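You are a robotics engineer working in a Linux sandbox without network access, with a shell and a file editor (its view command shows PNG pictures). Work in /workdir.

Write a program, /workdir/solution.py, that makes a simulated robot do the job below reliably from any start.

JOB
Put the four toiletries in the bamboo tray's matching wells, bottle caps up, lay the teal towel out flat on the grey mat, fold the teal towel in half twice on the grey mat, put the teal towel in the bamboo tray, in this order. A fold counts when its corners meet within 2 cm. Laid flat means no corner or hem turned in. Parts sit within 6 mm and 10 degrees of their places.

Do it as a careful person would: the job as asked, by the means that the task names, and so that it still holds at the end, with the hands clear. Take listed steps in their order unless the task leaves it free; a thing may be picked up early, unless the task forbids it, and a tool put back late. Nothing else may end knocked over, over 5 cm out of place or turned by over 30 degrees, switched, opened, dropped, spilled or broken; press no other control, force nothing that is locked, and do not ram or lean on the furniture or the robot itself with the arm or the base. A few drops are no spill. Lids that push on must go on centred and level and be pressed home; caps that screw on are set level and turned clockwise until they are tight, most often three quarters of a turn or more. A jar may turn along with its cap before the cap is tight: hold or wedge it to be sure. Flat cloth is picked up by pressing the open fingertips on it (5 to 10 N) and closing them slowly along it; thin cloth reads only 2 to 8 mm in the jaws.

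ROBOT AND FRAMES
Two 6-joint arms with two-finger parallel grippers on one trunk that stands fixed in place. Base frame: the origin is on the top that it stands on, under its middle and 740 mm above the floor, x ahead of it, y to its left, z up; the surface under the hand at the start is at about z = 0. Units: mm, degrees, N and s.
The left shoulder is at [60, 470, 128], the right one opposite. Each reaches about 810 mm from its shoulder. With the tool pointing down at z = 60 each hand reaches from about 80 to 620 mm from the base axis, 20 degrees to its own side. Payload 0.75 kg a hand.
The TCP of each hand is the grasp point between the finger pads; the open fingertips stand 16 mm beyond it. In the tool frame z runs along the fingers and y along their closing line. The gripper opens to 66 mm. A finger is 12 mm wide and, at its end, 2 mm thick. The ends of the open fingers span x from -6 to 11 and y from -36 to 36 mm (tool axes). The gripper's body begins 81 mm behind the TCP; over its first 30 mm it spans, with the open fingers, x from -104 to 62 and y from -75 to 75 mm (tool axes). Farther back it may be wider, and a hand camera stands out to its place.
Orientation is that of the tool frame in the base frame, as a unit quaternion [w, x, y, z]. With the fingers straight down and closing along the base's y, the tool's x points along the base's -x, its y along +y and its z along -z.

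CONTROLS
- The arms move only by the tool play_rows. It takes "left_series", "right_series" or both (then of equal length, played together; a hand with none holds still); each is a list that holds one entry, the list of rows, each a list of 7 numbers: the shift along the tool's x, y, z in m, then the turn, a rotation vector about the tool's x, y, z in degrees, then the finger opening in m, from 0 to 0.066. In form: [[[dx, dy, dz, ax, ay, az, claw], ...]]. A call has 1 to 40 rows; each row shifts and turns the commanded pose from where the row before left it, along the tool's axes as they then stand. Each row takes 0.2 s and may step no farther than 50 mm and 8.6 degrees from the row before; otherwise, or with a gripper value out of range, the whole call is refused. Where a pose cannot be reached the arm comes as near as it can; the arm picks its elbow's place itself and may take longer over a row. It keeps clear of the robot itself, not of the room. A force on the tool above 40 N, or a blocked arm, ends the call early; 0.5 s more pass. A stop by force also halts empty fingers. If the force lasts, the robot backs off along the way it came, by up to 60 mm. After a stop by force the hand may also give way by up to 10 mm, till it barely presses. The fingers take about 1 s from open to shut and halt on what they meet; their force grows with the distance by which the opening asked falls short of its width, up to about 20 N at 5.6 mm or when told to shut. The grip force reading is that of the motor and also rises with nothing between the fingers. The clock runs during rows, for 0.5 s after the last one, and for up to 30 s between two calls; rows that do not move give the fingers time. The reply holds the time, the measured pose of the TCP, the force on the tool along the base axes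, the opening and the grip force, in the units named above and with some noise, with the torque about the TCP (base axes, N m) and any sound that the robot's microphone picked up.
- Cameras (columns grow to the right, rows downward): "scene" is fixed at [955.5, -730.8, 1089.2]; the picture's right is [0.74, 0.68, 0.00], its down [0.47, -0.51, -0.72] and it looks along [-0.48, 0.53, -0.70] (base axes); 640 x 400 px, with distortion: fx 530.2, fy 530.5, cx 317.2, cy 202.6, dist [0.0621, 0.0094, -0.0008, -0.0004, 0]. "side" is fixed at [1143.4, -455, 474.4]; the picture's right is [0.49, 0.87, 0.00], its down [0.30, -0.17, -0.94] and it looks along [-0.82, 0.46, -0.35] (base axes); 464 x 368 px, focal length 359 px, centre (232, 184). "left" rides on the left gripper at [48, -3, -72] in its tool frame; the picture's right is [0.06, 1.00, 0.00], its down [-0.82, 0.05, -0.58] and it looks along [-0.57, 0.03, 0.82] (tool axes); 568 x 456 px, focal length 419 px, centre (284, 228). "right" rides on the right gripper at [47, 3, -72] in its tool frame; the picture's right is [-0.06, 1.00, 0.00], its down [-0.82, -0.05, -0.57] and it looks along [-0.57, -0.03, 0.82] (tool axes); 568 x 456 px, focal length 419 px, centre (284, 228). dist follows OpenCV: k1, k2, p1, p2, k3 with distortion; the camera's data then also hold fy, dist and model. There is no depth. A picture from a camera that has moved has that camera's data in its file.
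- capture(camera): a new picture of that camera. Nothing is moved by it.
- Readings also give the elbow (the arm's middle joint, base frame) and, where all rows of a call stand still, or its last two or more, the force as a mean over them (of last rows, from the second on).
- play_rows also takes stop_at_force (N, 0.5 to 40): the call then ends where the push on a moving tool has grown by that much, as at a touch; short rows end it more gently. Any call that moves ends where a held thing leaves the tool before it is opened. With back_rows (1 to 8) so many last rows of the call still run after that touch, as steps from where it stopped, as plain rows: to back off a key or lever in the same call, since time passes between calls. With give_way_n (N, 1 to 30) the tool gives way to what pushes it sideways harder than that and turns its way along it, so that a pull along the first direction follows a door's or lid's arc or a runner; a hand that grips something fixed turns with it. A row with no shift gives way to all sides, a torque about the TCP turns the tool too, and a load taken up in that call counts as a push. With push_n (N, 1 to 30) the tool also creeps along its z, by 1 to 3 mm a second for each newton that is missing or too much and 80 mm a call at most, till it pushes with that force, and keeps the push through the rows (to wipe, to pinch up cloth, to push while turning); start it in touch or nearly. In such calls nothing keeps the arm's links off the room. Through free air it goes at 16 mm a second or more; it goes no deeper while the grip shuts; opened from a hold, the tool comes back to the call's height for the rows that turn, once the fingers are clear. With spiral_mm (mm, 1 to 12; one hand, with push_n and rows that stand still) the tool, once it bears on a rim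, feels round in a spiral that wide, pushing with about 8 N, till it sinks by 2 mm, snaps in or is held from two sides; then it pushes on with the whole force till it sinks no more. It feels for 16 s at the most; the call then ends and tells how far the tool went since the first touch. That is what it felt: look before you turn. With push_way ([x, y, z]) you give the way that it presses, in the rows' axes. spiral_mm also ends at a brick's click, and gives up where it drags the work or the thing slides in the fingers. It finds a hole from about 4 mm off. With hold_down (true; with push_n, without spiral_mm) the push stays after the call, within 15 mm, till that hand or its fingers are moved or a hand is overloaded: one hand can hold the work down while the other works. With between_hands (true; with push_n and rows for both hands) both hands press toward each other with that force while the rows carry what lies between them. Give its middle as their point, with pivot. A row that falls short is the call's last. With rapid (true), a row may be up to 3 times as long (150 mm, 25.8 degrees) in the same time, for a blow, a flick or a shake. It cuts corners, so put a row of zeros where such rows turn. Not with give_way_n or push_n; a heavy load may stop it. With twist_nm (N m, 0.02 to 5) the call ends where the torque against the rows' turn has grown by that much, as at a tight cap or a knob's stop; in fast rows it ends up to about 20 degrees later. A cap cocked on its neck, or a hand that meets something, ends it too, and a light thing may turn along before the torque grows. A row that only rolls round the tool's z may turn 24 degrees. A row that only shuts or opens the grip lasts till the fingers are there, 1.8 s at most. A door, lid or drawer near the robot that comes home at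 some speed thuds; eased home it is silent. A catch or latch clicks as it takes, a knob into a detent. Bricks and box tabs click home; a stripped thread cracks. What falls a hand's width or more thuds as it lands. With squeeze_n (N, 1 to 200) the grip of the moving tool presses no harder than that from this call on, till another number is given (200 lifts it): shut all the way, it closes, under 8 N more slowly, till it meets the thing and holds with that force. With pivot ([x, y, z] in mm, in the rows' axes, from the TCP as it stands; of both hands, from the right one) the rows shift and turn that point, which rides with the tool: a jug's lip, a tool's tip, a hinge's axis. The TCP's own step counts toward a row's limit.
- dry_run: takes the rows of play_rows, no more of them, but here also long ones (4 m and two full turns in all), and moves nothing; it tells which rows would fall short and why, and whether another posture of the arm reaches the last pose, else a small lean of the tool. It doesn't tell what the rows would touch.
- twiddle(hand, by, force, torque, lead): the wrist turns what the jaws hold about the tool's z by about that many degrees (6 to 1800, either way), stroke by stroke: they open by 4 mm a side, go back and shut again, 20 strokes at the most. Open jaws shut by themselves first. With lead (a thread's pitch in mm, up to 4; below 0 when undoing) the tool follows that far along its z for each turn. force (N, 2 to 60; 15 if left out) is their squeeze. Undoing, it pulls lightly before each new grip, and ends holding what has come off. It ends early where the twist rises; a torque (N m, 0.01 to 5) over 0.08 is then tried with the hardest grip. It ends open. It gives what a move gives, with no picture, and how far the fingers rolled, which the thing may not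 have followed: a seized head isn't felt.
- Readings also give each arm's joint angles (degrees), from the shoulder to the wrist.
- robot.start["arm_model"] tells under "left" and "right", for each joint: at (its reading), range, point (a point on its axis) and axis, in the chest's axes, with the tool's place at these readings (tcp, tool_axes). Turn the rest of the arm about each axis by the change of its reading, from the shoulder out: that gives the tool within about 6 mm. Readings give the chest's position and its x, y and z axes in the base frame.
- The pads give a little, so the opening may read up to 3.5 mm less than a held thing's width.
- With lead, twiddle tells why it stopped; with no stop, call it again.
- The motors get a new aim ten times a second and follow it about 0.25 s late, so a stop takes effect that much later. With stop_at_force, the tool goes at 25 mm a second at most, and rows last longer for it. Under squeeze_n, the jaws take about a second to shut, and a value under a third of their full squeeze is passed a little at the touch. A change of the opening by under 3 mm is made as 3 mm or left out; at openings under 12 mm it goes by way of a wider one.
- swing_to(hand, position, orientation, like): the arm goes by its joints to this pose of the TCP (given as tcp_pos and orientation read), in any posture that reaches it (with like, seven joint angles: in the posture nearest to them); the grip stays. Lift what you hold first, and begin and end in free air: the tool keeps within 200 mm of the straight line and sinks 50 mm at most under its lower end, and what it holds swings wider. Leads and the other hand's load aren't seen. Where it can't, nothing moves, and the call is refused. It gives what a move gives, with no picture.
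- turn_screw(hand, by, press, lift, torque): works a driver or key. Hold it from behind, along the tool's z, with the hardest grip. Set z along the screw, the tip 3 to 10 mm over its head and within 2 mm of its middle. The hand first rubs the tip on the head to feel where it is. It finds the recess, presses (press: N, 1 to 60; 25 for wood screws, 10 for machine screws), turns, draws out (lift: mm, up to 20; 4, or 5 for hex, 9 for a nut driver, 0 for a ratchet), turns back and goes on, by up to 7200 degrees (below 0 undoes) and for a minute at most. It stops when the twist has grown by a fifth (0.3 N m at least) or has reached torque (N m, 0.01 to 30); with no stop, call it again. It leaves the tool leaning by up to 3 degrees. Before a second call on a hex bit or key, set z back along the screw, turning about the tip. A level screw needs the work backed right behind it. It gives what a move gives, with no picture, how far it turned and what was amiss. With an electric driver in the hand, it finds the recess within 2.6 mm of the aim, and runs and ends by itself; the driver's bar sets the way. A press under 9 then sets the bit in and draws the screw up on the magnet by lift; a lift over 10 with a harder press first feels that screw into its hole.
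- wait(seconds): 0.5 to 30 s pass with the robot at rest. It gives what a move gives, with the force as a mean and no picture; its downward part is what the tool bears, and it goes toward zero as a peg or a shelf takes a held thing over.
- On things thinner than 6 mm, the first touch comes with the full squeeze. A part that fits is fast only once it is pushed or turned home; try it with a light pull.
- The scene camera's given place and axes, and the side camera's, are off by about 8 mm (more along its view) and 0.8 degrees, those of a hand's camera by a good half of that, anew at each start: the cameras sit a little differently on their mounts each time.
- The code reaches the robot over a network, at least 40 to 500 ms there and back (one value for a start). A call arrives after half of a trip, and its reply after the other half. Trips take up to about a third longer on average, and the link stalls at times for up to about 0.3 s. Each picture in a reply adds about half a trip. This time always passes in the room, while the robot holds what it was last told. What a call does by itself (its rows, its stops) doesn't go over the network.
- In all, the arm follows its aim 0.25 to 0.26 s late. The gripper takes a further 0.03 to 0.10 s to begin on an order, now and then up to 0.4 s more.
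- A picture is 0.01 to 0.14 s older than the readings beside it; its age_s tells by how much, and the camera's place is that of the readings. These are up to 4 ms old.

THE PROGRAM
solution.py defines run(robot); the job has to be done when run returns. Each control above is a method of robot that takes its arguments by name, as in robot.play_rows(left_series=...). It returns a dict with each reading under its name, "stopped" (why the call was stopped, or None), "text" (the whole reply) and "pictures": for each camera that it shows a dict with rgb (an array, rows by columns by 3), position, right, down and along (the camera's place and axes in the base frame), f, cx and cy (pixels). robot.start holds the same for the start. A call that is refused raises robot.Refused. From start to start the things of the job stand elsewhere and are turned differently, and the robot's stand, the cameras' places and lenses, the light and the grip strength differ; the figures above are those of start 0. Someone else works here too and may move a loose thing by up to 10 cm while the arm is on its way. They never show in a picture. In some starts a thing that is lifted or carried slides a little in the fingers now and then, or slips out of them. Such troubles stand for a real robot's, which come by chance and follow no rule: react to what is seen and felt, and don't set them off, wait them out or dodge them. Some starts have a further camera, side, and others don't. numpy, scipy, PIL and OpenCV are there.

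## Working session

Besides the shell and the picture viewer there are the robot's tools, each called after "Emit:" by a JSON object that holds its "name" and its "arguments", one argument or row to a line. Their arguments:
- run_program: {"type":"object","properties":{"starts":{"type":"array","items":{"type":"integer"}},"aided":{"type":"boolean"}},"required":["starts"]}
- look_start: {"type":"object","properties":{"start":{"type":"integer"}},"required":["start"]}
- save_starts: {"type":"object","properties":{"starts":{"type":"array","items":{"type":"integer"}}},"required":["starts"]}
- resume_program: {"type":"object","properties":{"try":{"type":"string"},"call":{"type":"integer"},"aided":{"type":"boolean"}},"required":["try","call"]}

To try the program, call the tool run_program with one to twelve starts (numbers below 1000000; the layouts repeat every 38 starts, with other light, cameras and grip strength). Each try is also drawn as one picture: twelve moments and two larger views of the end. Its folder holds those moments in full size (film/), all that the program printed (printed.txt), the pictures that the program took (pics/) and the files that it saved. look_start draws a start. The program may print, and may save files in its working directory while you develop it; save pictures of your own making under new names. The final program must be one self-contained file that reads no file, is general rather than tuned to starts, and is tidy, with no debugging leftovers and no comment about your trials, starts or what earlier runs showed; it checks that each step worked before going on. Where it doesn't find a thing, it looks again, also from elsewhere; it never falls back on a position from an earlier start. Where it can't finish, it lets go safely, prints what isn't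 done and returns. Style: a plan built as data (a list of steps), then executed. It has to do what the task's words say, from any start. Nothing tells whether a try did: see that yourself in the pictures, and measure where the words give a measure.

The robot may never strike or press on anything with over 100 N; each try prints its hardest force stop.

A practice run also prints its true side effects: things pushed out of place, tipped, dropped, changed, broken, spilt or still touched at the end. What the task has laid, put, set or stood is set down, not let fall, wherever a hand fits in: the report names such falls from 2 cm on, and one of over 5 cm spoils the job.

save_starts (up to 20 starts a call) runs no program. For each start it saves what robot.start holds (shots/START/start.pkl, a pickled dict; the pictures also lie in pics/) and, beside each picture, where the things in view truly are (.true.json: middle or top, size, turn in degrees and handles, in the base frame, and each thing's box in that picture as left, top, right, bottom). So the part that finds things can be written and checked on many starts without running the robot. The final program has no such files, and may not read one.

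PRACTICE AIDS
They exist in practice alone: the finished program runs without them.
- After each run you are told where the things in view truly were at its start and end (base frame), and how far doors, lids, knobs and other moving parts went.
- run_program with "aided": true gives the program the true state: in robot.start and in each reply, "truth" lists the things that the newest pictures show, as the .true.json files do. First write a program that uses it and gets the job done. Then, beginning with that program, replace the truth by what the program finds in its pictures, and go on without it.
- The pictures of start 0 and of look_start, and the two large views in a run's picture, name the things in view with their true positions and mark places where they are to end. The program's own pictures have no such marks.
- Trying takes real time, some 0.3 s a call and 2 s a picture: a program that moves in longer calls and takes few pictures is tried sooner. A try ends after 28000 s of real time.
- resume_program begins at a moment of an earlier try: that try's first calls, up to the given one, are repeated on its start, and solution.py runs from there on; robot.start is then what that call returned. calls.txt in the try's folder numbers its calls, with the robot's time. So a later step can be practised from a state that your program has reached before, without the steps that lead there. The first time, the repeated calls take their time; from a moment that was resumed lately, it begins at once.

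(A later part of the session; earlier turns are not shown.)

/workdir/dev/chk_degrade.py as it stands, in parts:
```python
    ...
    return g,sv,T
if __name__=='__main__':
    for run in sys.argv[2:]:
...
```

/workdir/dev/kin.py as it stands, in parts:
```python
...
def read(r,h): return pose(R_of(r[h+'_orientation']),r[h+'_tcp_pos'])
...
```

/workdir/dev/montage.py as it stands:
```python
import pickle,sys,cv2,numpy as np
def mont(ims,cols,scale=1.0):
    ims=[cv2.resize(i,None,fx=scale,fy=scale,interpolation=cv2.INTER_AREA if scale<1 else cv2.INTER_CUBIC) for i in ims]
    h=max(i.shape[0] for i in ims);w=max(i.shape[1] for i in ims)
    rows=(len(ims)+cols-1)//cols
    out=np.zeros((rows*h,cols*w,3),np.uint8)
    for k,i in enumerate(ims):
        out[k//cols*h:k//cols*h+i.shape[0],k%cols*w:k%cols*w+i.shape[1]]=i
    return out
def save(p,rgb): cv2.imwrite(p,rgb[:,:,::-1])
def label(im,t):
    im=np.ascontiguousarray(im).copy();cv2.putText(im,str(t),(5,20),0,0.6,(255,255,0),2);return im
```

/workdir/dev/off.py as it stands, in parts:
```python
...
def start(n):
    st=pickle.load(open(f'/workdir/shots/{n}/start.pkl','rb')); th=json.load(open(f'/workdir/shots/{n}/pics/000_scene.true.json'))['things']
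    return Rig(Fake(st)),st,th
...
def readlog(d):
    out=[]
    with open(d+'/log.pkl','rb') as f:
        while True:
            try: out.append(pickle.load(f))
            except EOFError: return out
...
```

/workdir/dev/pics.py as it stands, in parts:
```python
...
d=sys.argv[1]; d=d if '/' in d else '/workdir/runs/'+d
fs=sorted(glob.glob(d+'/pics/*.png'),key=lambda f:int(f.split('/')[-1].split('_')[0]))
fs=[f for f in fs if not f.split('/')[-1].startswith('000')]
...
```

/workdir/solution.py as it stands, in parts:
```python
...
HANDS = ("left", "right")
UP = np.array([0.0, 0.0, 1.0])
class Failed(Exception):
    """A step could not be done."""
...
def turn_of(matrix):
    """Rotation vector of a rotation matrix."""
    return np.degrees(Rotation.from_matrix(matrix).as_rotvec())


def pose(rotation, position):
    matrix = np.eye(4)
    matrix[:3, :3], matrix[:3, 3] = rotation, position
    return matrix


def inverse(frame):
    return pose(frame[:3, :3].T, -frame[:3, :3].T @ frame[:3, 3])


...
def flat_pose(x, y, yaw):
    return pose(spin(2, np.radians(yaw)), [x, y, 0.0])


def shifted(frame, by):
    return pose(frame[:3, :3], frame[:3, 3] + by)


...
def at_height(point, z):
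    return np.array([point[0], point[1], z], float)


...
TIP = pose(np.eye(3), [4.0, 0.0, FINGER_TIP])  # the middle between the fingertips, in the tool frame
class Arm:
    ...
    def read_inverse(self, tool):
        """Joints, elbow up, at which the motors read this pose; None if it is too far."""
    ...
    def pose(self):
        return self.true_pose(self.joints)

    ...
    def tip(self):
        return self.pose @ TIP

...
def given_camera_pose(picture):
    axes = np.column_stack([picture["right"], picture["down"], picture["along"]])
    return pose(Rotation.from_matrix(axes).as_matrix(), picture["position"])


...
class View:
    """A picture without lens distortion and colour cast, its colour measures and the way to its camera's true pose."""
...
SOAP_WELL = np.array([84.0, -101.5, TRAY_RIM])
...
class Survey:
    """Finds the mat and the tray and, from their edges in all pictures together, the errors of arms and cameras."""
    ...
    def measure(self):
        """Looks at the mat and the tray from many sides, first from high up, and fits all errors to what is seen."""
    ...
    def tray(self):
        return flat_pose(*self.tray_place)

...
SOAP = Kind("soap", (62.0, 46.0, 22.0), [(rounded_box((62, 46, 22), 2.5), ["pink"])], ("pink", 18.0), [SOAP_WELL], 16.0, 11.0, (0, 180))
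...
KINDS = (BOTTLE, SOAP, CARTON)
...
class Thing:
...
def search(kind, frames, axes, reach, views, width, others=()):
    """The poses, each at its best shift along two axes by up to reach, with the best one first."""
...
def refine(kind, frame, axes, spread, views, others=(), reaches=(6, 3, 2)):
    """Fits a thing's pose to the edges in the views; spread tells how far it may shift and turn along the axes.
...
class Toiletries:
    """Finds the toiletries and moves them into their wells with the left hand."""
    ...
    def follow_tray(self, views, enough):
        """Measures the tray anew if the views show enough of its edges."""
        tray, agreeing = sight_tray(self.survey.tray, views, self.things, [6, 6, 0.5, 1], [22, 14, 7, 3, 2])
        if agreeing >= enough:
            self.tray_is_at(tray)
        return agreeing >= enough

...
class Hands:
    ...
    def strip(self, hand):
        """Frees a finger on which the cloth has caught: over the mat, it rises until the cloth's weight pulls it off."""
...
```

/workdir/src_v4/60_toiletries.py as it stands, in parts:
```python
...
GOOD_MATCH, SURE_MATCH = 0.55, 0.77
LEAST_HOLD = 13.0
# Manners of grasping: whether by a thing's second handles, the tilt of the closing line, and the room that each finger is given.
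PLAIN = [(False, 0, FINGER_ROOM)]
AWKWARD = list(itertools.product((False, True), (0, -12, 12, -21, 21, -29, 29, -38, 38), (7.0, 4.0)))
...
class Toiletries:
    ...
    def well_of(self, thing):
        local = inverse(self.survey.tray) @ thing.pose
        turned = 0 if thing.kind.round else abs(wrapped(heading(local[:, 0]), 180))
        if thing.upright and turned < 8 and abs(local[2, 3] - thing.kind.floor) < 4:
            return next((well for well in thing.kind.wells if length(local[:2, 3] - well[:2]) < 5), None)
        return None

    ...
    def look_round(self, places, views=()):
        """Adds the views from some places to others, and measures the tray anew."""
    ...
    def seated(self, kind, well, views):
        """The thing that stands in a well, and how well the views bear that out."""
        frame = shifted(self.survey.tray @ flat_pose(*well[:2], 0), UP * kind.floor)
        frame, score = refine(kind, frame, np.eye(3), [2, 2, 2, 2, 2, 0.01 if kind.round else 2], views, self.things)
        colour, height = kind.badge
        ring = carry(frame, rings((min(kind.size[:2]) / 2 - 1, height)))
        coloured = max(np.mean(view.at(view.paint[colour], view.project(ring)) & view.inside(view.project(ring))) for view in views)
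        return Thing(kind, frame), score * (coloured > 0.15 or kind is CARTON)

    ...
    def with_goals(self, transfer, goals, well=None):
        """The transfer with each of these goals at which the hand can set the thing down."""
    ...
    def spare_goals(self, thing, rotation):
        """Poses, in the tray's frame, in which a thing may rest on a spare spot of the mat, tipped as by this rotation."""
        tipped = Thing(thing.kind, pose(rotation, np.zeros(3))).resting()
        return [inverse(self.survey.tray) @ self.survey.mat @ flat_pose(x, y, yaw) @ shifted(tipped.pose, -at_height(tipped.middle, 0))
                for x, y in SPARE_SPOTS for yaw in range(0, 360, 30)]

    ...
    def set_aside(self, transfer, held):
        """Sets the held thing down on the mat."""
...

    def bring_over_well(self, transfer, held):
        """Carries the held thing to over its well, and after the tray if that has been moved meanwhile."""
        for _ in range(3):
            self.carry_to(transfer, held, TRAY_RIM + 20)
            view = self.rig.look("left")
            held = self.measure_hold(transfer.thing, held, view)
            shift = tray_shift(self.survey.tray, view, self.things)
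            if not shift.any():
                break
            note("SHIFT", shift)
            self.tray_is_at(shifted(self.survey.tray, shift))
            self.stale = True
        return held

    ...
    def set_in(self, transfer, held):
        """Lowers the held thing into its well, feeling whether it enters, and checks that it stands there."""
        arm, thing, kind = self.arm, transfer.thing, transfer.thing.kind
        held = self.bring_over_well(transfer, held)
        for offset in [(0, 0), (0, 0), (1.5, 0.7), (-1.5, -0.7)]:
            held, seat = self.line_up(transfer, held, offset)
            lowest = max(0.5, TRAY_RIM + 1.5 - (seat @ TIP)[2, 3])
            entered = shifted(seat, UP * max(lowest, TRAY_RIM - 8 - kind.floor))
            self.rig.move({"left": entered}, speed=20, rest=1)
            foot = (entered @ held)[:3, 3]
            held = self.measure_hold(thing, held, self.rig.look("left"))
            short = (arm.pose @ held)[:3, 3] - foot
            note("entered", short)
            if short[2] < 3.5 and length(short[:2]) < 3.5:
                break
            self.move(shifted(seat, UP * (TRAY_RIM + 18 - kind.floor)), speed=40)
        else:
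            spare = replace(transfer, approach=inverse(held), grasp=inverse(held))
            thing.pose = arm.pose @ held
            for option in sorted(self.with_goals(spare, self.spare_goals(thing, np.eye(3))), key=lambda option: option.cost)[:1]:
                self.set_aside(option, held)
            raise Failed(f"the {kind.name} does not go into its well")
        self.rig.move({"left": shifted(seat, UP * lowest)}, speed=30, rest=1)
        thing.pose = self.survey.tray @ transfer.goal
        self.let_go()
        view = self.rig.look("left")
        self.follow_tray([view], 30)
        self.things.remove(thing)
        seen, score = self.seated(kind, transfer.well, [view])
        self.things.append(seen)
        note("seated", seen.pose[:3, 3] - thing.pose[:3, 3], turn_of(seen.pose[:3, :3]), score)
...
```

```bash
cd /workdir; python3 dev/stages.py runs/051_start* >/dev/null 2>&1; ls runs/051_start1072/pics | grep png | tr '\n' ' '; echo; ls runs/051_start1078/pics | grep png | tail -45 | tr '\n' ' '; cat dev/stages.py; cat dev/final_corners.py
```

```text
000_left.png 000_right.png 000_scene.png 000_side.png 001_scene.png 002_left.png 003_right.png 004_scene.png 006_left.png 007_right.png 010_left.png 011_right.png 013_left.png 015_right.png 017_left.png 018_right.png 021_left.png 022_right.png 024_left.png 025_right.png 028_left.png 029_right.png 033_left.png 036_left.png 038_left.png 041_left.png 043_left.png 046_left.png 053_left.png 054_left.png 057_left.png 063_left.png 069_left.png 072_left.png 080_left.png 081_left.png 083_left.png 089_left.png 095_left.png 098_left.png 105_left.png 106_left.png 109_left.png 114_left.png 120_left.png 123_left.png 130_left.png 131_left.png 133_left.png 139_left.png 144_left.png 145_scene.png 147_scene.png 148_left.png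 149_right.png 167_scene.png 169_scene.png 170_left.png 171_right.png 192_scene.png 194_scene.png 195_left.png 196_right.png 214_scene.png 216_scene.png 217_left.png 218_right.png 235_scene.png 237_scene.png 238_left.png 239_right.png 259_scene.png 261_scene.png 262_left.png 263_right.png 274_left.png 275_right.png 279_scene.png 281_scene.png 282_left.png 283_right.png 292_scene.png 294_scene.png 295_left.png 301_scene.png 303_scene.png 304_left.png 305_right.png 307_left.png 309_left.png 310_scene.png 312_scene.png 313_left.png 314_right.png 332_scene.png 334_scene.png 335_left.png 336_right.png 338_left.png 340_left.png 342_left.png 344_left.png 346_left.png 348_left.png 
227_scene.png 229_scene.png 230_left.png 231_right.png 247_scene.png 249_scene.png 250_left.png 251_right.png 272_scene.png 274_scene.png 275_left.png 276_right.png 294_scene.png 296_scene.png 297_left.png 298_right.png 308_left.png 309_right.png 314_scene.png 316_scene.png 317_left.png 318_right.png 326_scene.png 328_scene.png 329_left.png 335_scene.png 337_scene.png 338_left.png 339_right.png 341_left.png 343_left.png 344_scene.png 346_scene.png 347_left.png 348_right.png 366_scene.png 368_scene.png 369_left.png 370_right.png 372_left.png 374_left.png 376_left.png 378_left.png 380_left.png 382_left.png """For unaided runs: the scene pictures of the looks before fold 1, before fold 2, before packing, and at the end."""
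import sys,glob,json,re; sys.path.insert(0,'/workdir/dev')
from off import *
from PIL import Image
rows=[]
for run in sys.argv[1:]:
    F=sorted(glob.glob(run+'/pics/*_scene.png')); looks=[]
    for f in F:
        n=int(f.split('/')[-1][:3]); j=json.load(open(f[:-3]+'json'))
        looks.append((n,f,j))
    hands={int(f.split('/')[-1][:3]):f for f in glob.glob(run+'/pics/*_left.png')}
    full=[l for l in looks if l[0]+1 in hands]
    pick=[full[k] for k in (-6,-5,-3,-1)]
    ims=[]
    for n,f,j in pick:
        im=np.array(Image.open(f).convert('RGB')).astype(float); r,g,b=np.moveaxis(im,2,0)
        m=ndimage.binary_opening(((g-r)/(im.mean(2)+10)>0.3)&(b>0.8*g),iterations=2); L,k=ndimage.label(m); big=np.argmax(np.bincount(L.ravel())[1:])+1
        c=np.argwhere(L==big); mid=(c.min(0)+c.max(0))/2; r=max(55,0.62*(c.max(0)-c.min(0))[1])
        p=cv2.getRectSubPix(np.clip(im*1.3,0,255).astype(np.uint8),(int(2*r),int(1.4*r)),(float(mid[1]),float(mid[0])))
        ims.append(label(cv2.resize(p,(240,168),interpolation=cv2.INTER_CUBIC),f"{run.split('start')[1]} {n}"))
    rows+=ims
save('/workdir/view/b.png',mont(rows,8))
import numpy as np
np.set_printoptions(precision=1,suppress=True,linewidth=200)
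D={62:[[294,276,9],[292,282,14],[293,277,19],[297,274,25]],64:[[302,275,28],[295,284,18],[298,279,14],[302,278,9]],65:[[293,370,9],[292,370,15],[292,373,22],[306,369,34]],66:[[240,375,9],[236,374,14],[242,371,21],[250,372,31]],
67:[[294,276,19],[303,272,28],[298,275,9],[297,273,14]],68:[[291,274,9],[295,272,14],[291,282,20],[300,271,30]],70:[[295,377,19],[306,370,27],[296,372,9],[299,371,15]],71:[[292,376,20],[301,369,23],[294,371,9],[295,372,15]],72:[[295,318,20],[304,314,26],[292,319,9],[295,316,14]],
1026:[[244,319,9],[241,323,14],[246,316,20],[251,313,29]],1027:[[244,321,15],[240,322,9],[253,317,29],[241,326,20]],1028:[[251,321,15],[251,321,9],[256,315,27],[245,333,19]],1029:[[256,319,14],[261,322,9],[259,319,28],[248,323,19]],
1030:[[293,278,19],[301,272,26],[294,274,9],[298,274,15]],1031:[[289,274,9],[293,280,16],[292,273,19],[302,266,31]],1032:[[292,275,9],[296,278,15],[295,282,21],[302,272,32]],1033:[[247,371,15],[246,373,9],[256,368,29],[242,378,19]],
1034:[[288,273,9],[291,272,14],[292,272,21],[300,268,29]],1035:[[248,321,20],[253,316,28],[248,322,9],[249,322,15]],1036:[[252,323,27],[247,331,20],[249,333,14],[249,334,9]],1037:[[302,270,27],[305,269,36],[299,275,9],[297,272,17]]}
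R=[]
for k,C in D.items():
    C=np.array(C,float); C=C[np.argsort(C[:,2])]; R.append((C[1:,:2]-C[0,:2]).ravel()); print(k,R[-1],np.linalg.norm(C[:,None,:2]-C[None,:,:2],axis=2).max().round(1))
R=np.array(R); print(R.mean(0),R.std(0))
```

View /workdir/view/b.png

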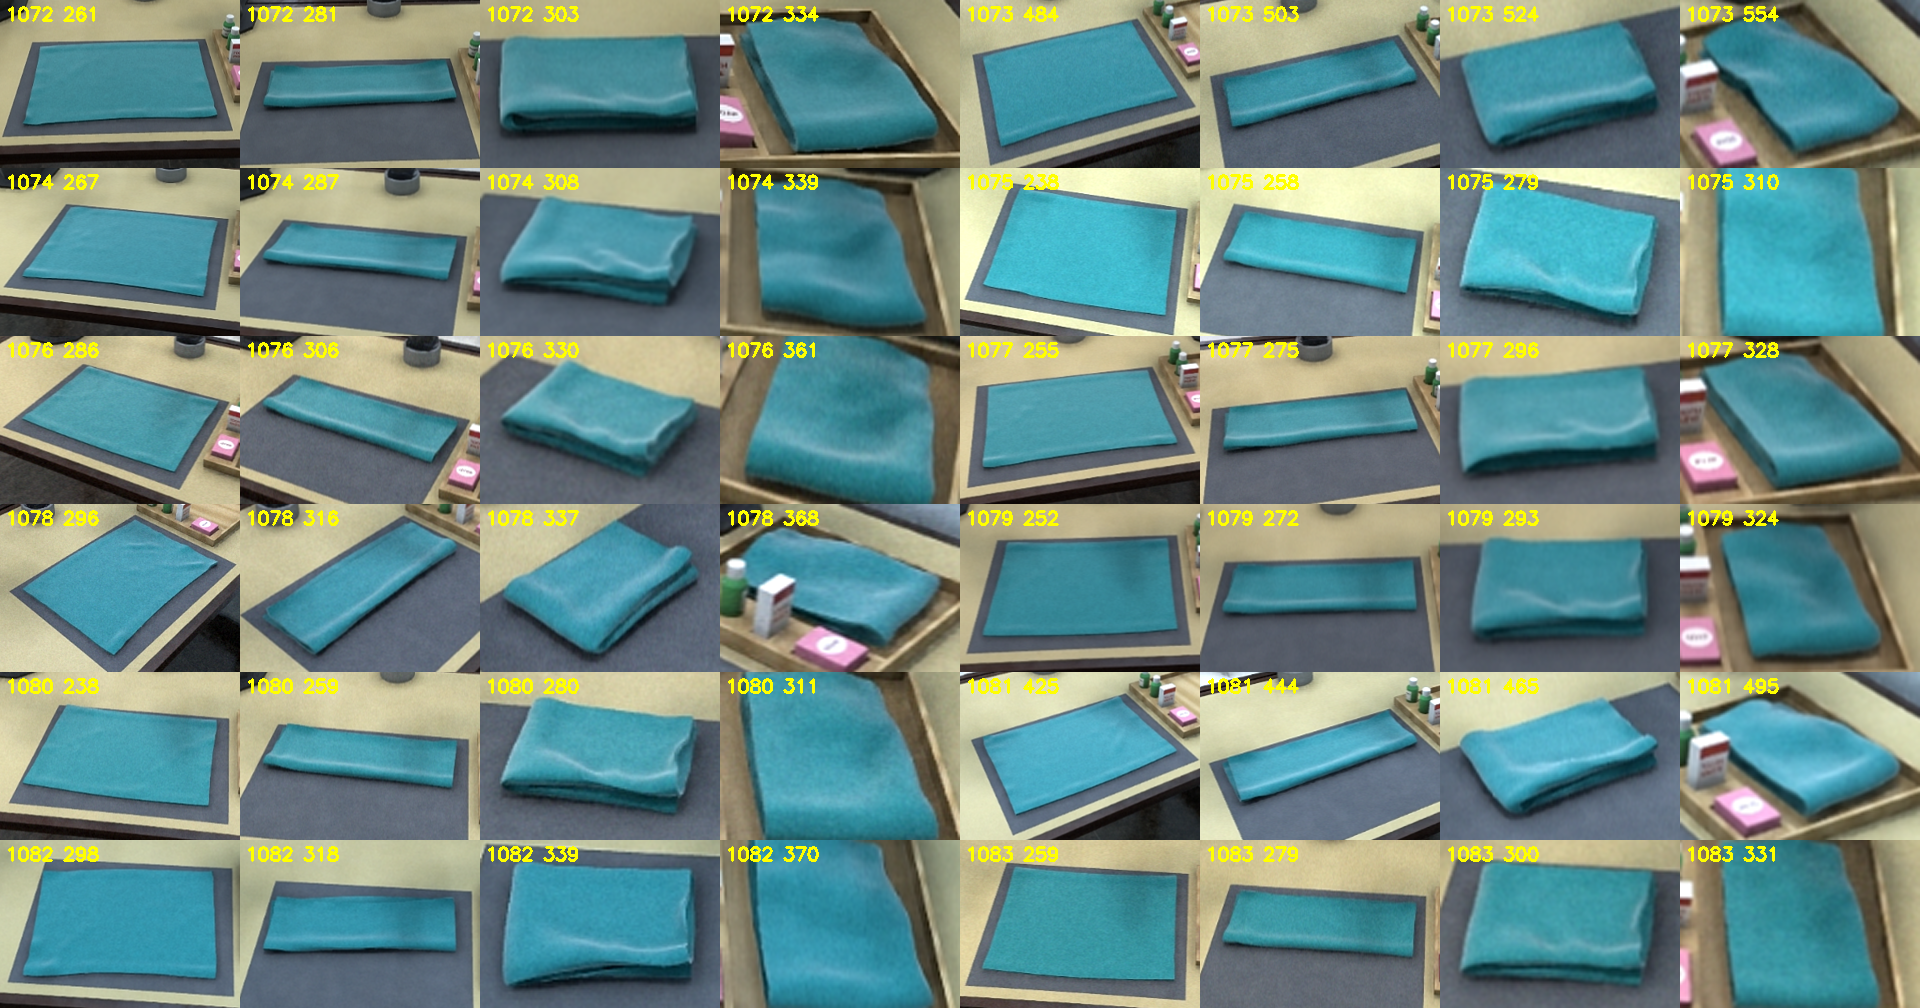

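View /workdir/runs/051_start1072/film.png

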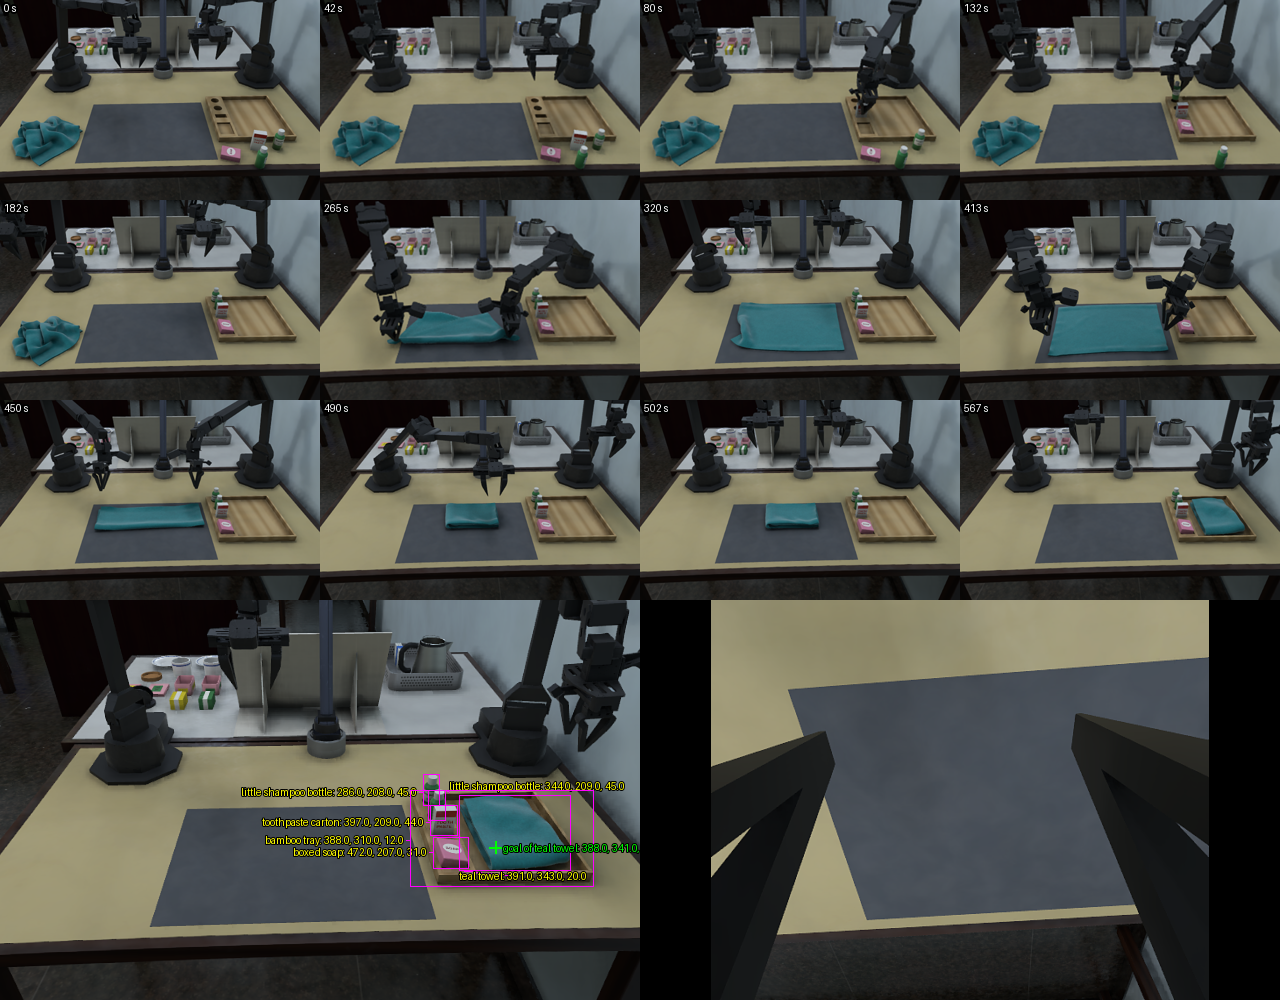

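```bash
cd /workdir && python3 - <<'E'
from PIL import Image, ImageDraw
d='runs/051_start1072/pics/'
names=['080_left','083_left','089_left','095_left','307_left','338_left','340_left','309_left']
W,H=568,456
im=Image.new('RGB',(W*4,H*2))
for i,n in enumerate(names):
    p=Image.open(d+n+'.png').convert('RGB').point(lambda v:min(255,int(v*1.4)))
    ImageDraw.Draw(p).text((5,5),n,fill=(255,0,0))
    im.paste(p,((i%4)*W,(i//4)*H))
im=im.resize((int(W*4*0.87),int(H*2*0.87)))
im.save('view/a.png')
E
grep -h "seated" runs/03[359]_start*/dbg.txt | python3 -c "
import sys,re,numpy as np
A=np.array([[float(x) for x in re.findall(r'-?\d+\.\d*',l.split('seated')[1])] for l in sys.stdin]); print(len(A)); print(np.percentile(A[:,2],[0,5,50,95,100]), np.percentile(np.hypot(A[:,3],A[:,4]),[50,90,95,99,100])); print(A[np.argsort(-np.hypot(A[:,3],A[:,4]))[:8]])"
```

```text
144
[-1.    -0.7    0.1    0.885  3.3  ] [0.70710678 1.30384048 1.48201914 1.66235417 1.71172428]
[[-0.6  -0.7   0.3   0.2   1.7   0.    1.  ]
 [-0.5   0.2   0.6  -0.    1.7  -0.2   1.  ]
 [ 0.6   0.9   0.6   1.6   0.2   0.2   1.  ]
 [-0.1   0.3  -0.1   0.1   1.6   0.    0.99]
 [ 0.3  -0.1  -0.1   0.4  -1.5   0.3   1.  ]
 [ 1.3  -1.3   0.6  -1.5  -0.2  -0.    1.  ]
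 [-0.5   0.4   0.3  -0.2   1.5  -0.2   1.  ]
 [ 2.2  -0.3   0.5   0.5  -1.4  -0.2   1.  ]]
```

View /workdir/view/a.png

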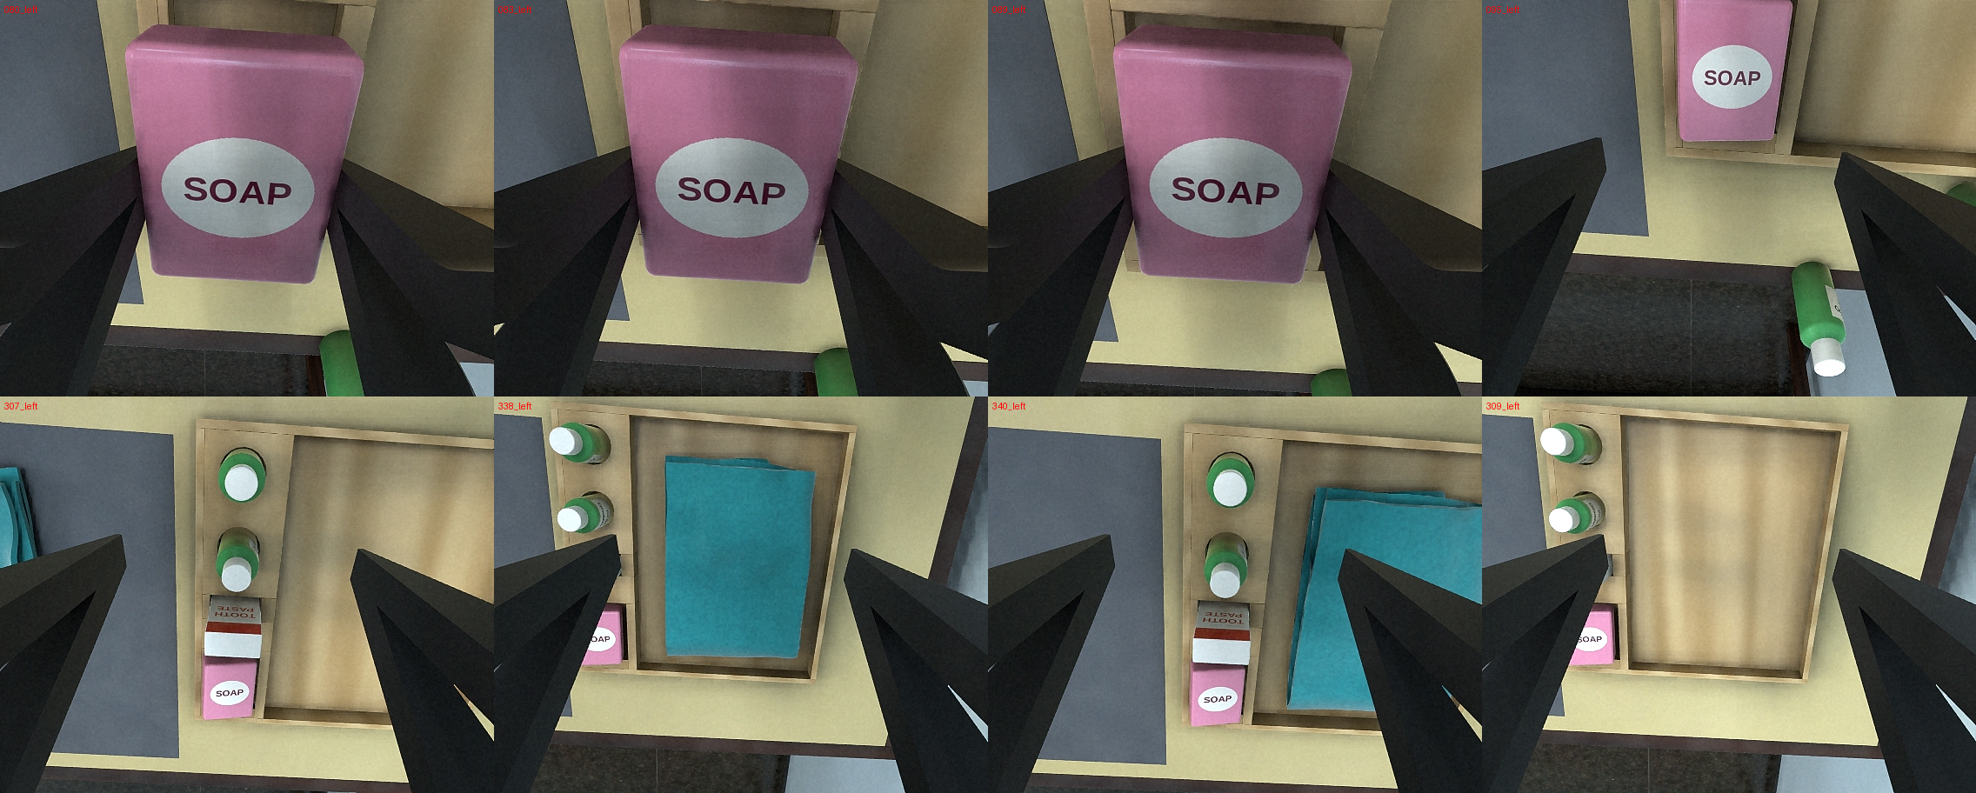

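```bash
cd /workdir && sed -n 58,80p runs/051_start1072/calls.txt; for n in 080 083 089 095; do python3 -c "
import json;d=json.load(open('runs/051_start1072/pics/${n}_left.json'));print('$n',d['position'],{k:d[k] for k in d if 'time' in k or 'call' in k})"; done; grep -H "seated" runs/03[359]_start*/dbg.txt | python3 -c "
import sys,re
for l in sys.stdin:
    v=[float(x) for x in re.findall(r'-?\d+\.\d*',l.split('seated')[1])]
    if v[2]>1.2: print(l.strip())"; cat > dev/probe.py <<'E'
def run(robot):
    print(robot.start["text"][:330])
    for thing in robot.capture(camera="scene")["truth"]:
        if "soap" in thing["name"]:
            print(thing)
E
cp dev/probe.py solution.py
```

```text
58 86.8 s play_rows
59 87.0 s capture
60 89.7 s play_rows
61 91.4 s play_rows
62 93.0 s play_rows
63 94.5 s play_rows
64 98.3 s play_rows
65 98.5 s capture
66 99.3 s capture
67 101.2 s play_rows
68 101.5 s capture
69 103.2 s play_rows
70 104.5 s play_rows
71 105.8 s play_rows
72 107.2 s play_rows
73 107.4 s capture
74 108.9 s play_rows
75 110.4 s play_rows
76 112.6 s play_rows
77 113.7 s play_rows
78 114.0 s capture
79 117.1 s play_rows
80 117.3 s capture
080 [431.2, 205.0, 137.3] {}
083 [430.2, 208.4, 123.1] {}
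089 [429.1, 207.7, 111.8] {}
095 [428.2, 206.2, 197.8] {}
runs/033_start6/dbg.txt:[113 158s] seated [-0.1  1.1  3.3] [-0.1  0.   0.2] 0.98
runs/035_start50/dbg.txt:[113 161s] seated [2.3 0.3 2.5] [0.2 0.  0.5] 0.97
```

Emit:
{"name": "save_starts", "arguments": {
  "starts": [1072,1078]
}}

```text
shots/1072: start.pkl, pics/000_scene.true.json, pics/000_right.true.json, pics/000_left.true.json, pics/000_side.true.json
shots/1078: start.pkl, pics/000_scene.true.json, pics/000_right.true.json, pics/000_left.true.json, pics/000_side.true.json
```

Emit:
{"name": "resume_program", "arguments": {
  "try": "051_start1072",
  "call": 74,
  "aided": true
}}

```text
start 1072: the program ran to its end; ended at 109 s after 1 calls; force stops 0; side effects: wg soap is still touched; picture: runs/053_start1072/film.png
truly, at the start (base frame, mm): boxed soap middle [591.0, 198.0, 11.0], turned 161.0 degrees; toothpaste carton middle [559.0, 296.0, 38.0], turned 75.0 degrees; little shampoo bottle middle [634.0, 280.0, 39.0], turned 179.0 degrees; little shampoo bottle middle [554.0, 366.0, 39.0], turned 87.0 degrees; teal towel middle [484.0, -451.0, 21.0], its own corners [[511.0, -483.0, 3.0], [427.0, -553.0, 16.0], [446.0, -323.0, 3.0], [613.0, -423.0, 3.0]], 32% lying open; grey mat top [435.0, -80.0, 0.0], turned 90.0 degrees; bamboo tray top [388.0, 341.0, 6.0], turned 90.0 degrees; bamboo tray middle [388.0, 310.0, 12.0], turned 90.0 degrees
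truly, at the end (base frame, mm): boxed soap middle [472.0, 207.0, 36.0], turned 90.0 degrees; toothpaste carton middle [397.0, 209.0, 44.0], turned 90.0 degrees; little shampoo bottle middle [634.0, 280.0, 39.0], turned 179.0 degrees; little shampoo bottle middle [554.0, 366.0, 39.0], turned 87.0 degrees; teal towel middle [484.0, -451.0, 21.0], its own corners [[511.0, -483.0, 3.0], [427.0, -553.0, 16.0], [446.0, -323.0, 3.0], [613.0, -423.0, 3.0]], 32% lying open; grey mat top [435.0, -80.0, 0.0], turned 90.0 degrees; bamboo tray top [388.0, 341.0, 6.0], turned 90.0 degrees; bamboo tray middle [388.0, 310.0, 12.0], turned 90.0 degrees
time_s: 108.9
left_tcp_pos: [478.3, 205.5, 42.4]
left_orientation: [0.008, 0.018, 1.0, -0.011]
left_wrist_force: [-11.1, 7.2, -1.0]
left_wrist_torque: [-0.1, -0.33, -0.01]
left_finger_gap: 45.1
left_grip_force: 30.4
left_joint angles: [32.1, 32.1, 0.0, 79.0, 0.6, 67.4, 29.9]
left_elbow: [238.1, 358.0, 350.1]
right_tcp_pos: [346.
{'name': 'boxed soap', 'centre': [472.0, 207.0, 36.0], 'size': [46.0, 62.0, 22.0], 'yaw': 90.0, 'tilt': 1, 'foot_top_z': [25.0, 47.0]}
```

```bash
cd /workdir; cat runs/052_start1072/printed.txt; for r in 033_start6 035_start50; do grep -A9 "choose into_well soap" runs/$r/dbg.txt | cut -c1-150; python3 - <<E
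import sys; sys.path.insert(0,'dev')
from off import *
L=readlog('runs/$r')
last=None
for i,(n,kw,d) in enumerate(L):
    for t in d.get('truth') or []:
        if 'soap' in t['name'] and (t['centre'],t['tilt'])!=last: last=(t['centre'],t['tilt']); print(i,last,t['yaw'])
E
done
```

```text
[93 131s] choose into_well soap [560.9 200.8  10.9] [-0. -0. -1.] -41
[95 135s] close soap [0.2 0.1 0.4] 1.0
[98 140s] at [-0.3  0.7 -1.8]
[99 141s] grip 45.0 46.02
[101 145s] hold [-0.1  0.   6.3] [ 0.1  0.7 -0.5] 0.87
[101 145s] tray [-0.  -0.5 -0. ] 5
[103 147s] hold [-0.  0. -0.] [-0.  -0.1 -0. ] 0.85
[103 147s] tray [-0.  -0.1 -0. ] 4
[106 151s] lined [-1.3  0.5 -1.1]
[108 152s] hold [ 0.2  0.  -0.1] [ 0.  0. -0.] 0.84
0 ([567.0, 199.0, 11.0], 0) 173.0
99 ([566.0, 199.0, 11.0], 0) 173.0
100 ([472.0, 207.0, 50.0], 1) 90.0
102 ([473.0, 209.0, 47.0], 0) 90.0
104 ([473.0, 209.0, 42.0], 0) 90.0
105 ([472.0, 208.0, 40.0], 0) 90.0
106 ([471.0, 209.0, 37.0], 0) 90.0
107 ([473.0, 208.0, 28.0], 0) 90.0
109 ([471.0, 210.0, 27.0], 0) 90.0
110 ([470.0, 210.0, 27.0], 0) 90.0
[93 133s] choose into_well soap [518.  301.9  10.9] [ 0.  0. -1.] -55
[95 137s] close soap [ 0.   0.5 -0.2] 1.0
[98 142s] at [-0.1 -0.1  0.2]
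[99 144s] grip 45.0 46.02
[101 148s] hold [-0.1 -0.   0.6] [0.1 0.4 0.1] 0.84
[101 148s] tray [-0.   0.1  0. ] 1
[103 149s] hold [-0. -0. -0.] [0.1 0.2 0. ] 0.86
[103 149s] tray [-0.   0.1  0. ] 0
[106 153s] lined [ 0.9 -0.6  0.6]
[108 155s] hold [ 0.  -0.  -0.1] [ 0.1 -0.1  0. ] 0.84
0 ([522.0, 299.0, 11.0], 0) -1.0
100 ([424.0, 258.0, 57.0], 0) -90.0
102 ([422.0, 259.0, 47.0], 0) -90.0
104 ([421.0, 259.0, 42.0], 1) -90.0
105 ([422.0, 259.0, 40.0], 1) -90.0
106 ([423.0, 258.0, 39.0], 1) -90.0
107 ([423.0, 258.0, 30.0], 1) -90.0
109 ([423.0, 259.0, 28.0], 0) -90.0
110 ([423.0, 259.0, 27.0], 0) -90.0cat: runs/052_start1072/printed.txt: No such file or directory
```

```bash
cd /workdir && cp sol_v4.py solution.py; cat > dev/chk_soap.py <<'E'
import sys,re,time,glob,json; sys.path.insert(0,'/workdir/dev')
from off import *
from PIL import Image
sol.note=lambda *a:0
def replay(run,n):
    g,st,th=start(n); sv=Survey(g)
    def view(name,gap=66.):
        f=f'{run}/pics/{name}'; p=json.load(open(f+'.json')); p={**st['pictures'][name[4:]],**p}; p['rgb']=np.array(Image.open(f+'.png').convert('RGB')); cam=name[4:]
        if cam in HANDS:
            a=g.arms[cam]; a.joints=a.read_inverse(given_camera_pose(p)@inverse(a.given_mount)); a.gap=gap
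        return View(g,cam,p)
    names=sorted(f.split('/')[-1][:-4] for f in glob.glob(run+'/pics/*.png')); it=iter([x for x in names if x[:3]!='000'])
    g.look=lambda cam:view(next(it)); sv.go_to=lambda p:0; sv.measure()
    return g,sv,view,names
if __name__=='__main__':
    g,sv,view,names=replay('runs/051_start1072',1072); print(sv.tray_place); X=Toiletries(g,sv); arm=g.arms['left']
    for n in ('072_left','080_left','083_left','089_left'): view(n); print(n,'tip',arm.tip[:3,3])
    others=[Thing(k,sv.tray@pose(np.eye(3),at_height(w,k.floor))) for k in KINDS if k is not SOAP for w in k.wells]
    for ns,oth in ((['095_left'],others[2:]),(['340_left','342_left','344_left','346_left','348_left'],others)):
        V=[view(n) for n in ns]; X.things=oth; X.follow_tray(V,30)
        f0=shifted(sv.tray@flat_pose(*SOAP_WELL[:2],0),UP*16)
        for spread in ([2,2,2,2,2,2],[3,3,3,6,6,2]):
            f,s=refine(SOAP,f0,np.eye(3),spread,V,oth); print(ns[0],spread,f[:3,3]-f0[:3,3],turn_of(f[:3,:3]@f0[:3,:3].T),round(s,2))
E
time python3 dev/chk_soap.py & python3 - <<'E'
import sys,re,glob; sys.path.insert(0,'/workdir/dev')
from off import *
R=[]
for run in sorted(glob.glob('runs/03[359]_*')):
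    txt=open(run+'/dbg.txt').read()
    for m in re.finditer(r'choose into_well soap((?:(?!choose).)*?)lined',txt,re.S):
        at=re.search(r'\] at \[(.*?)\]',m[1]); hs=re.findall(r'\] hold \[(.*?)\]',m[1])
        R.append((float(at[1].split()[2]),sum(float(h.split()[2]) for h in hs)))
R=np.array(R); print('at z',np.sort(R[:,0])); print('tip over foot',np.sort(11+R[:,0]+R[:,1]))
E
wait
```

```text
at z [-6.1 -3.4 -3.4 -3.1 -2.1 -1.8 -1.4 -1.3 -1.2 -1.1 -1.1 -1.  -1.  -0.9 -0.9 -0.9 -0.6 -0.6 -0.5 -0.5 -0.3 -0.2 -0.2 -0.1  0.1  0.2  0.2  0.2  0.4  0.4  0.4  0.5  0.7  0.7  1.8  2.3]
tip over foot [ 5.2  8.2  8.4  8.4  8.7  9.4 10.5 10.6 10.8 11.  11.1 11.1 11.2 11.3 11.3 11.3 11.4 11.6 11.6 11.7 11.8 11.8 11.8 11.9 11.9 12.  12.1 12.3 12.4 12.4 12.5 13.4 13.7 15.1 15.5 16.5]
[383.61 309.74  -0.43]
072_left tip [576.76 171.62 106.05]
080_left tip [469.59 206.38  49.96]
083_left tip [469.57 208.83  36.27]
089_left tip [468.08 208.36  24.81]
095_left [2, 2, 2, 2, 2, 2] [-0.06 -1.95  3.75] [-0.42  0.02 -0.12] 0.88
095_left [3, 3, 3, 6, 6, 2] [-0.19 -2.75  4.2 ] [-3.27  0.55 -0.06] 0.93
340_left [2, 2, 2, 2, 2, 2] [ 0.05 -2.    3.49] [-2.16 -0.33  0.87] 0.98
340_left [3, 3, 3, 6, 6, 2] [ 0.16 -3.64  3.68] [-10.28  -0.78  -0.15] 1.0
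real	0m5.925s
user	0m7.369s
sys	0m0.214s
```

```bash
cd /workdir && python3 - <<'E'
p='src/60_toiletries.py'; s=open(p).read()
s=s.replace('''LEAST_HOLD = 13.0
''','''LEAST_HOLD = 13.0
LEAST_FOOT = 5.5  # how far a thing has to stand out beyond the fingertips to enter its well
''')
s=s.replace('''        frame, score = refine(kind, frame, np.eye(3), [2, 2, 2, 2, 2, 0.01 if kind.round else 2], views, self.things)
''','''        tilt = 6 if kind is SOAP else 2  # the soap may rest on its well's rim with one edge
        frame, score = refine(kind, frame, np.eye(3), [2, 2, 2, tilt, tilt, 0.01 if kind.round else 2], views, self.things)
''')
s=s.replace('''        if thing.upright and turned < 8 and abs(local[2, 3] - thing.kind.floor) < 4:''','''        if local[2, 2] > np.cos(np.radians(6.5)) and turned < 8 and abs(local[2, 3] - thing.kind.floor) < 4:''')
s=s.replace('''    def bring_over_well(self, transfer, held):''','''    def give_up(self, transfer, held, reason):
        """Sets the held thing down on the mat, from where it can be gripped anew."""
        thing, spare = transfer.thing, replace(transfer, approach=inverse(held), grasp=inverse(held))
        thing.pose = self.arm.pose @ held
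        goals = [shifted(goal, 3 * UP) for goal in self.spare_goals(thing, np.eye(3))]
        for option in sorted(self.with_goals(spare, goals), key=lambda option: option.cost)[:1]:
            self.set_aside(option, held)
        raise Failed(f"the {thing.kind.name} {reason}")

    def bring_over_well(self, transfer, held):''')
s=s.replace('''        held = self.bring_over_well(transfer, held)
''','''        held = self.bring_over_well(transfer, held)
        if (inverse(held) @ TIP)[2, 3] < LEAST_FOOT:
            self.give_up(transfer, held, "is held too near its foot")
''')
s=s.replace('''            spare = replace(transfer, approach=inverse(held), grasp=inverse(held))
            thing.pose = arm.pose @ held
            for option in sorted(self.with_goals(spare, self.spare_goals(thing, np.eye(3))), key=lambda option: option.cost)[:1]:
                self.set_aside(option, held)
            raise Failed(f"the {kind.name} does not go into its well")
''','''            self.give_up(transfer, held, "does not go into its well")
''')
open(p,'w').write(s)
E
diff -r src_v4 src; python3 dev/build.py; python3 dev/lint.py; cp sol_v4.py solution.py
cat > dev/chk_soap2.py <<'E'
import sys; sys.path.insert(0,'/workdir/dev')
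from chk_soap import *
for run in sys.argv[1:]:
    g,sv,view,names=replay(run,1072); X=Toiletries(g,sv)
    X.things=[Thing(k,sv.tray@pose(np.eye(3),at_height(w,k.floor))) for k in KINDS for w in k.wells]
    V=[view(n) for n in names[-5:]]; X.look_round([],V); X.things=[]; out=[]
    for kind, well in ((kind, well) for kind in KINDS for well in kind.wells):
        t,s=X.seated(kind,well,V); ok=s>GOOD_MATCH and X.well_of(t) is well
        if ok: X.things.append(t)
        out.append(f'{kind.name[:4]} {"ok" if ok else "NO"} z{t.pose[2,3]-kind.floor:.1f} t{np.degrees(np.arccos(t.pose[2,2])):.1f}')
    print(run[5:],' | '.join(out),flush=True)
E
(timeout 280 python3 dev/chk_soap2.py runs/051_* runs/046_start105[0-5] > /tmp/s1.txt 2>&1 & timeout 280 python3 dev/chk_soap2.py runs/047_* runs/046_start105[6-9] runs/046_start10[04]* > /tmp/s2.txt 2>&1; wait); cat /tmp/s1.txt /tmp/s2.txt
```

```text
diff -r src_v4/60_toiletries.py src/60_toiletries.py
14a15
> LEAST_FOOT = 5.5  # how far a thing has to stand out beyond the fingertips to enter its well
43c44
<         if thing.upright and turned < 8 and abs(local[2, 3] - thing.kind.floor) < 4:
---
>         if local[2, 2] > np.cos(np.radians(6.5)) and turned < 8 and abs(local[2, 3] - thing.kind.floor) < 4:
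146c147,148
<         frame, score = refine(kind, frame, np.eye(3), [2, 2, 2, 2, 2, 0.01 if kind.round else 2], views, self.things)
---
>         tilt = 6 if kind is SOAP else 2  # the soap may rest on its well's rim with one edge
>         frame, score = refine(kind, frame, np.eye(3), [2, 2, 2, tilt, tilt, 0.01 if kind.round else 2], views, self.things)
335a338,346
>     def give_up(self, transfer, held, reason):
>         """Sets the held thing down on the mat, from where it can be gripped anew."""
>         thing, spare = transfer.thing, replace(transfer, approach=inverse(held), grasp=inverse(held))
>         thing.pose = self.arm.pose @ held
>         goals = [shifted(goal, 3 * UP) for goal in self.spare_goals(thing, np.eye(3))]
>         for option in sorted(self.with_goals(spare, goals), key=lambda option: option.cost)[:1]:
>             self.set_aside(option, held)
>         raise Failed(f"the {thing.kind.name} {reason}")
> 
367a379,380
>         if (inverse(held) @ TIP)[2, 3] < LEAST_FOOT:
>             self.give_up(transfer, held, "is held too near its foot")
381,385c394
<             spare = replace(transfer, approach=inverse(held), grasp=inverse(held))
<             thing.pose = arm.pose @ held
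<             for option in sorted(self.with_goals(spare, self.spare_goals(thing, np.eye(3))), key=lambda option: option.cost)[:1]:
<                 self.set_aside(option, held)
<             raise Failed(f"the {kind.name} does not go into its well")
---
>             self.give_up(transfer, held, "does not go into its well")
undefined set()
2135 lines
051_start1072 sham ok z-0.4 t0.5 | sham ok z0.1 t0.9 | soap NO z3.4 t10.7 | toot ok z0.5 t1.0
051_start1073 sham ok z-0.5 t0.5 | sham ok z-0.1 t0.8 | soap ok z-0.3 t2.7 | toot ok z0.4 t1.0
051_start1074 sham ok z-0.2 t0.8 | sham ok z0.1 t0.9 | soap ok z-0.4 t1.9 | toot ok z0.9 t1.1
051_start1075 sham ok z0.2 t1.0 | sham ok z0.5 t1.2 | soap ok z0.3 t2.6 | toot ok z1.7 t1.6
051_start1076 sham ok z0.4 t0.9 | sham ok z0.7 t1.3 | soap ok z0.3 t0.4 | toot ok z1.3 t2.0
051_start1077 sham ok z0.1 t1.1 | sham ok z0.3 t1.0 | soap ok z-0.1 t2.2 | toot ok z1.1 t1.7
051_start1078 sham ok z0.1 t1.1 | sham ok z0.6 t1.5 | soap ok z0.2 t1.3 | toot ok z1.5 t1.5
051_start1079 sham ok z0.5 t0.9 | sham ok z0.7 t1.4 | soap ok z0.3 t1.9 | toot ok z1.6 t1.4
051_start1080 sham ok z0.5 t1.2 | sham ok z1.0 t1.5 | soap ok z-0.4 t2.1 | toot ok z1.7 t1.9
051_start1081 sham ok z1.2 t1.3 | sham ok z1.4 t1.5 | soap ok z0.7 t0.5 | toot ok z2.6 t2.7
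051_start1082 sham ok z-0.2 t0.8 | sham ok z0.3 t1.2 | soap ok z0.3 t1.3 | toot ok z1.1 t2.2
051_start1083 sham ok z0.3 t1.1 | sham ok z0.2 t1.2 | soap ok z0.4 t2.7 | toot ok z1.4 t0.8
046_start1050 sham ok z1.2 t1.3 | sham ok z1.9 t2.4 | soap ok z0.9 t0.3 | toot ok z2.9 t2.9
046_start1051 sham ok z0.5 t1.2 | sham ok z0.8 t1.5 | soap ok z-0.1 t1.0 | toot ok z1.7 t1.5
046_start1052 sham ok z0.2 t1.0 | sham ok z0.3 t1.2 | soap ok z0.1 t2.3 | toot ok z1.1 t1.4
046_start1053 sham ok z0.0 t1.0 | sham ok z0.0 t1.1 | soap ok z0.2 t1.0 | toot ok z1.1 t1.5
046_start1054 sham ok z0.3 t0.9 | sham ok z0.3 t1.0 | soap ok z0.4 t1.3 | toot ok z1.4 t1.9
046_start1055 sham ok z-0.1 t0.7 | sham ok z0.3 t1.0 | soap ok z0.1 t1.6 | toot ok z1.2 t1.5
047_start1060 sham ok z0.2 t0.9 | sham ok z0.4 t1.3 | soap ok z-0.0 t2.5 | toot ok z1.3 t1.1
047_start1061 sham ok z-0.1 t0.9 | sham ok z0.1 t1.0 | soap ok z0.1 t2.1 | toot ok z1.0 t1.0
047_start1062 sham ok z0.3 t1.1 | sham ok z0.5 t1.2 | soap ok z0.8 t0.7 | toot ok z1.4 t1.6
047_start1063 sham ok z1.0 t1.4 | sham ok z1.1 t1.5 | soap ok z0.7 t1.0 | toot ok z2.3 t2.2
047_start1064 sham ok z0.4 t1.1 | sham ok z0.7 t1.4 | soap ok z0.4 t1.7 | toot ok z1.7 t1.7
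047_start1065 sham ok z-0.2 t0.6 | sham ok z0.1 t1.4 | soap ok z0.1 t1.4 | toot ok z0.5 t1.3
047_start1066 sham ok z0.1 t0.9 | sham ok z0.8 t1.5 | soap ok z-0.1 t0.8 | toot ok z1.5 t2.0
047_start1067 sham ok z0.1 t1.0 | sham ok z0.4 t1.0 | soap ok z0.1 t2.1 | toot ok z0.9 t1.8
047_start1068 sham ok z0.3 t0.9 | sham ok z0.3 t1.2 | soap ok z-0.0 t1.1 | toot ok z1.1 t1.6
047_start1069 sham ok z0.8 t1.3 | sham ok z1.1 t1.5 | soap ok z0.2 t1.7 | toot ok z2.2 t2.1
047_start1070 sham ok z0.3 t1.0 | sham ok z0.7 t1.5 | soap ok z-0.1 t1.6 | toot ok z1.6 t2.0
047_start1071 sham ok z0.1 t0.9 | sham ok z0.3 t1.3 | soap ok z-0.2 t3.0 | toot ok z1.1 t1.3
046_start1056 sham ok z0.6 t1.3 | sham ok z0.7 t1.3 | soap ok z0.3 t0.7 | toot ok z1.9 t2.5
046_start1057 sham ok z1.1 t1.6 | sham ok z1.3 t1.7 | soap ok z0.6 t0.4 | toot ok z2.5 t2.8
046_start1058 sham NO z-0.6 t1.2 | sham ok z1.3 t1.8 | soap ok z0.9 t3.2 | toot ok z2.2 t3.0
046_start1059 sham ok z0.5 t1.1 | sham ok z1.1 t1.9 | soap ok z0.4 t1.5 | toot ok z2.0 t2.1
046_start1009 sham ok z0.1 t1.1 | sham ok z0.5 t1.2 | soap ok z0.0 t1.1 | toot ok z1.4 t1.5
046_start1042 sham ok z0.2 t1.0 | sham ok z0.4 t1.2 | soap ok z0.2 t0.9 | toot ok z1.0 t1.5
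```

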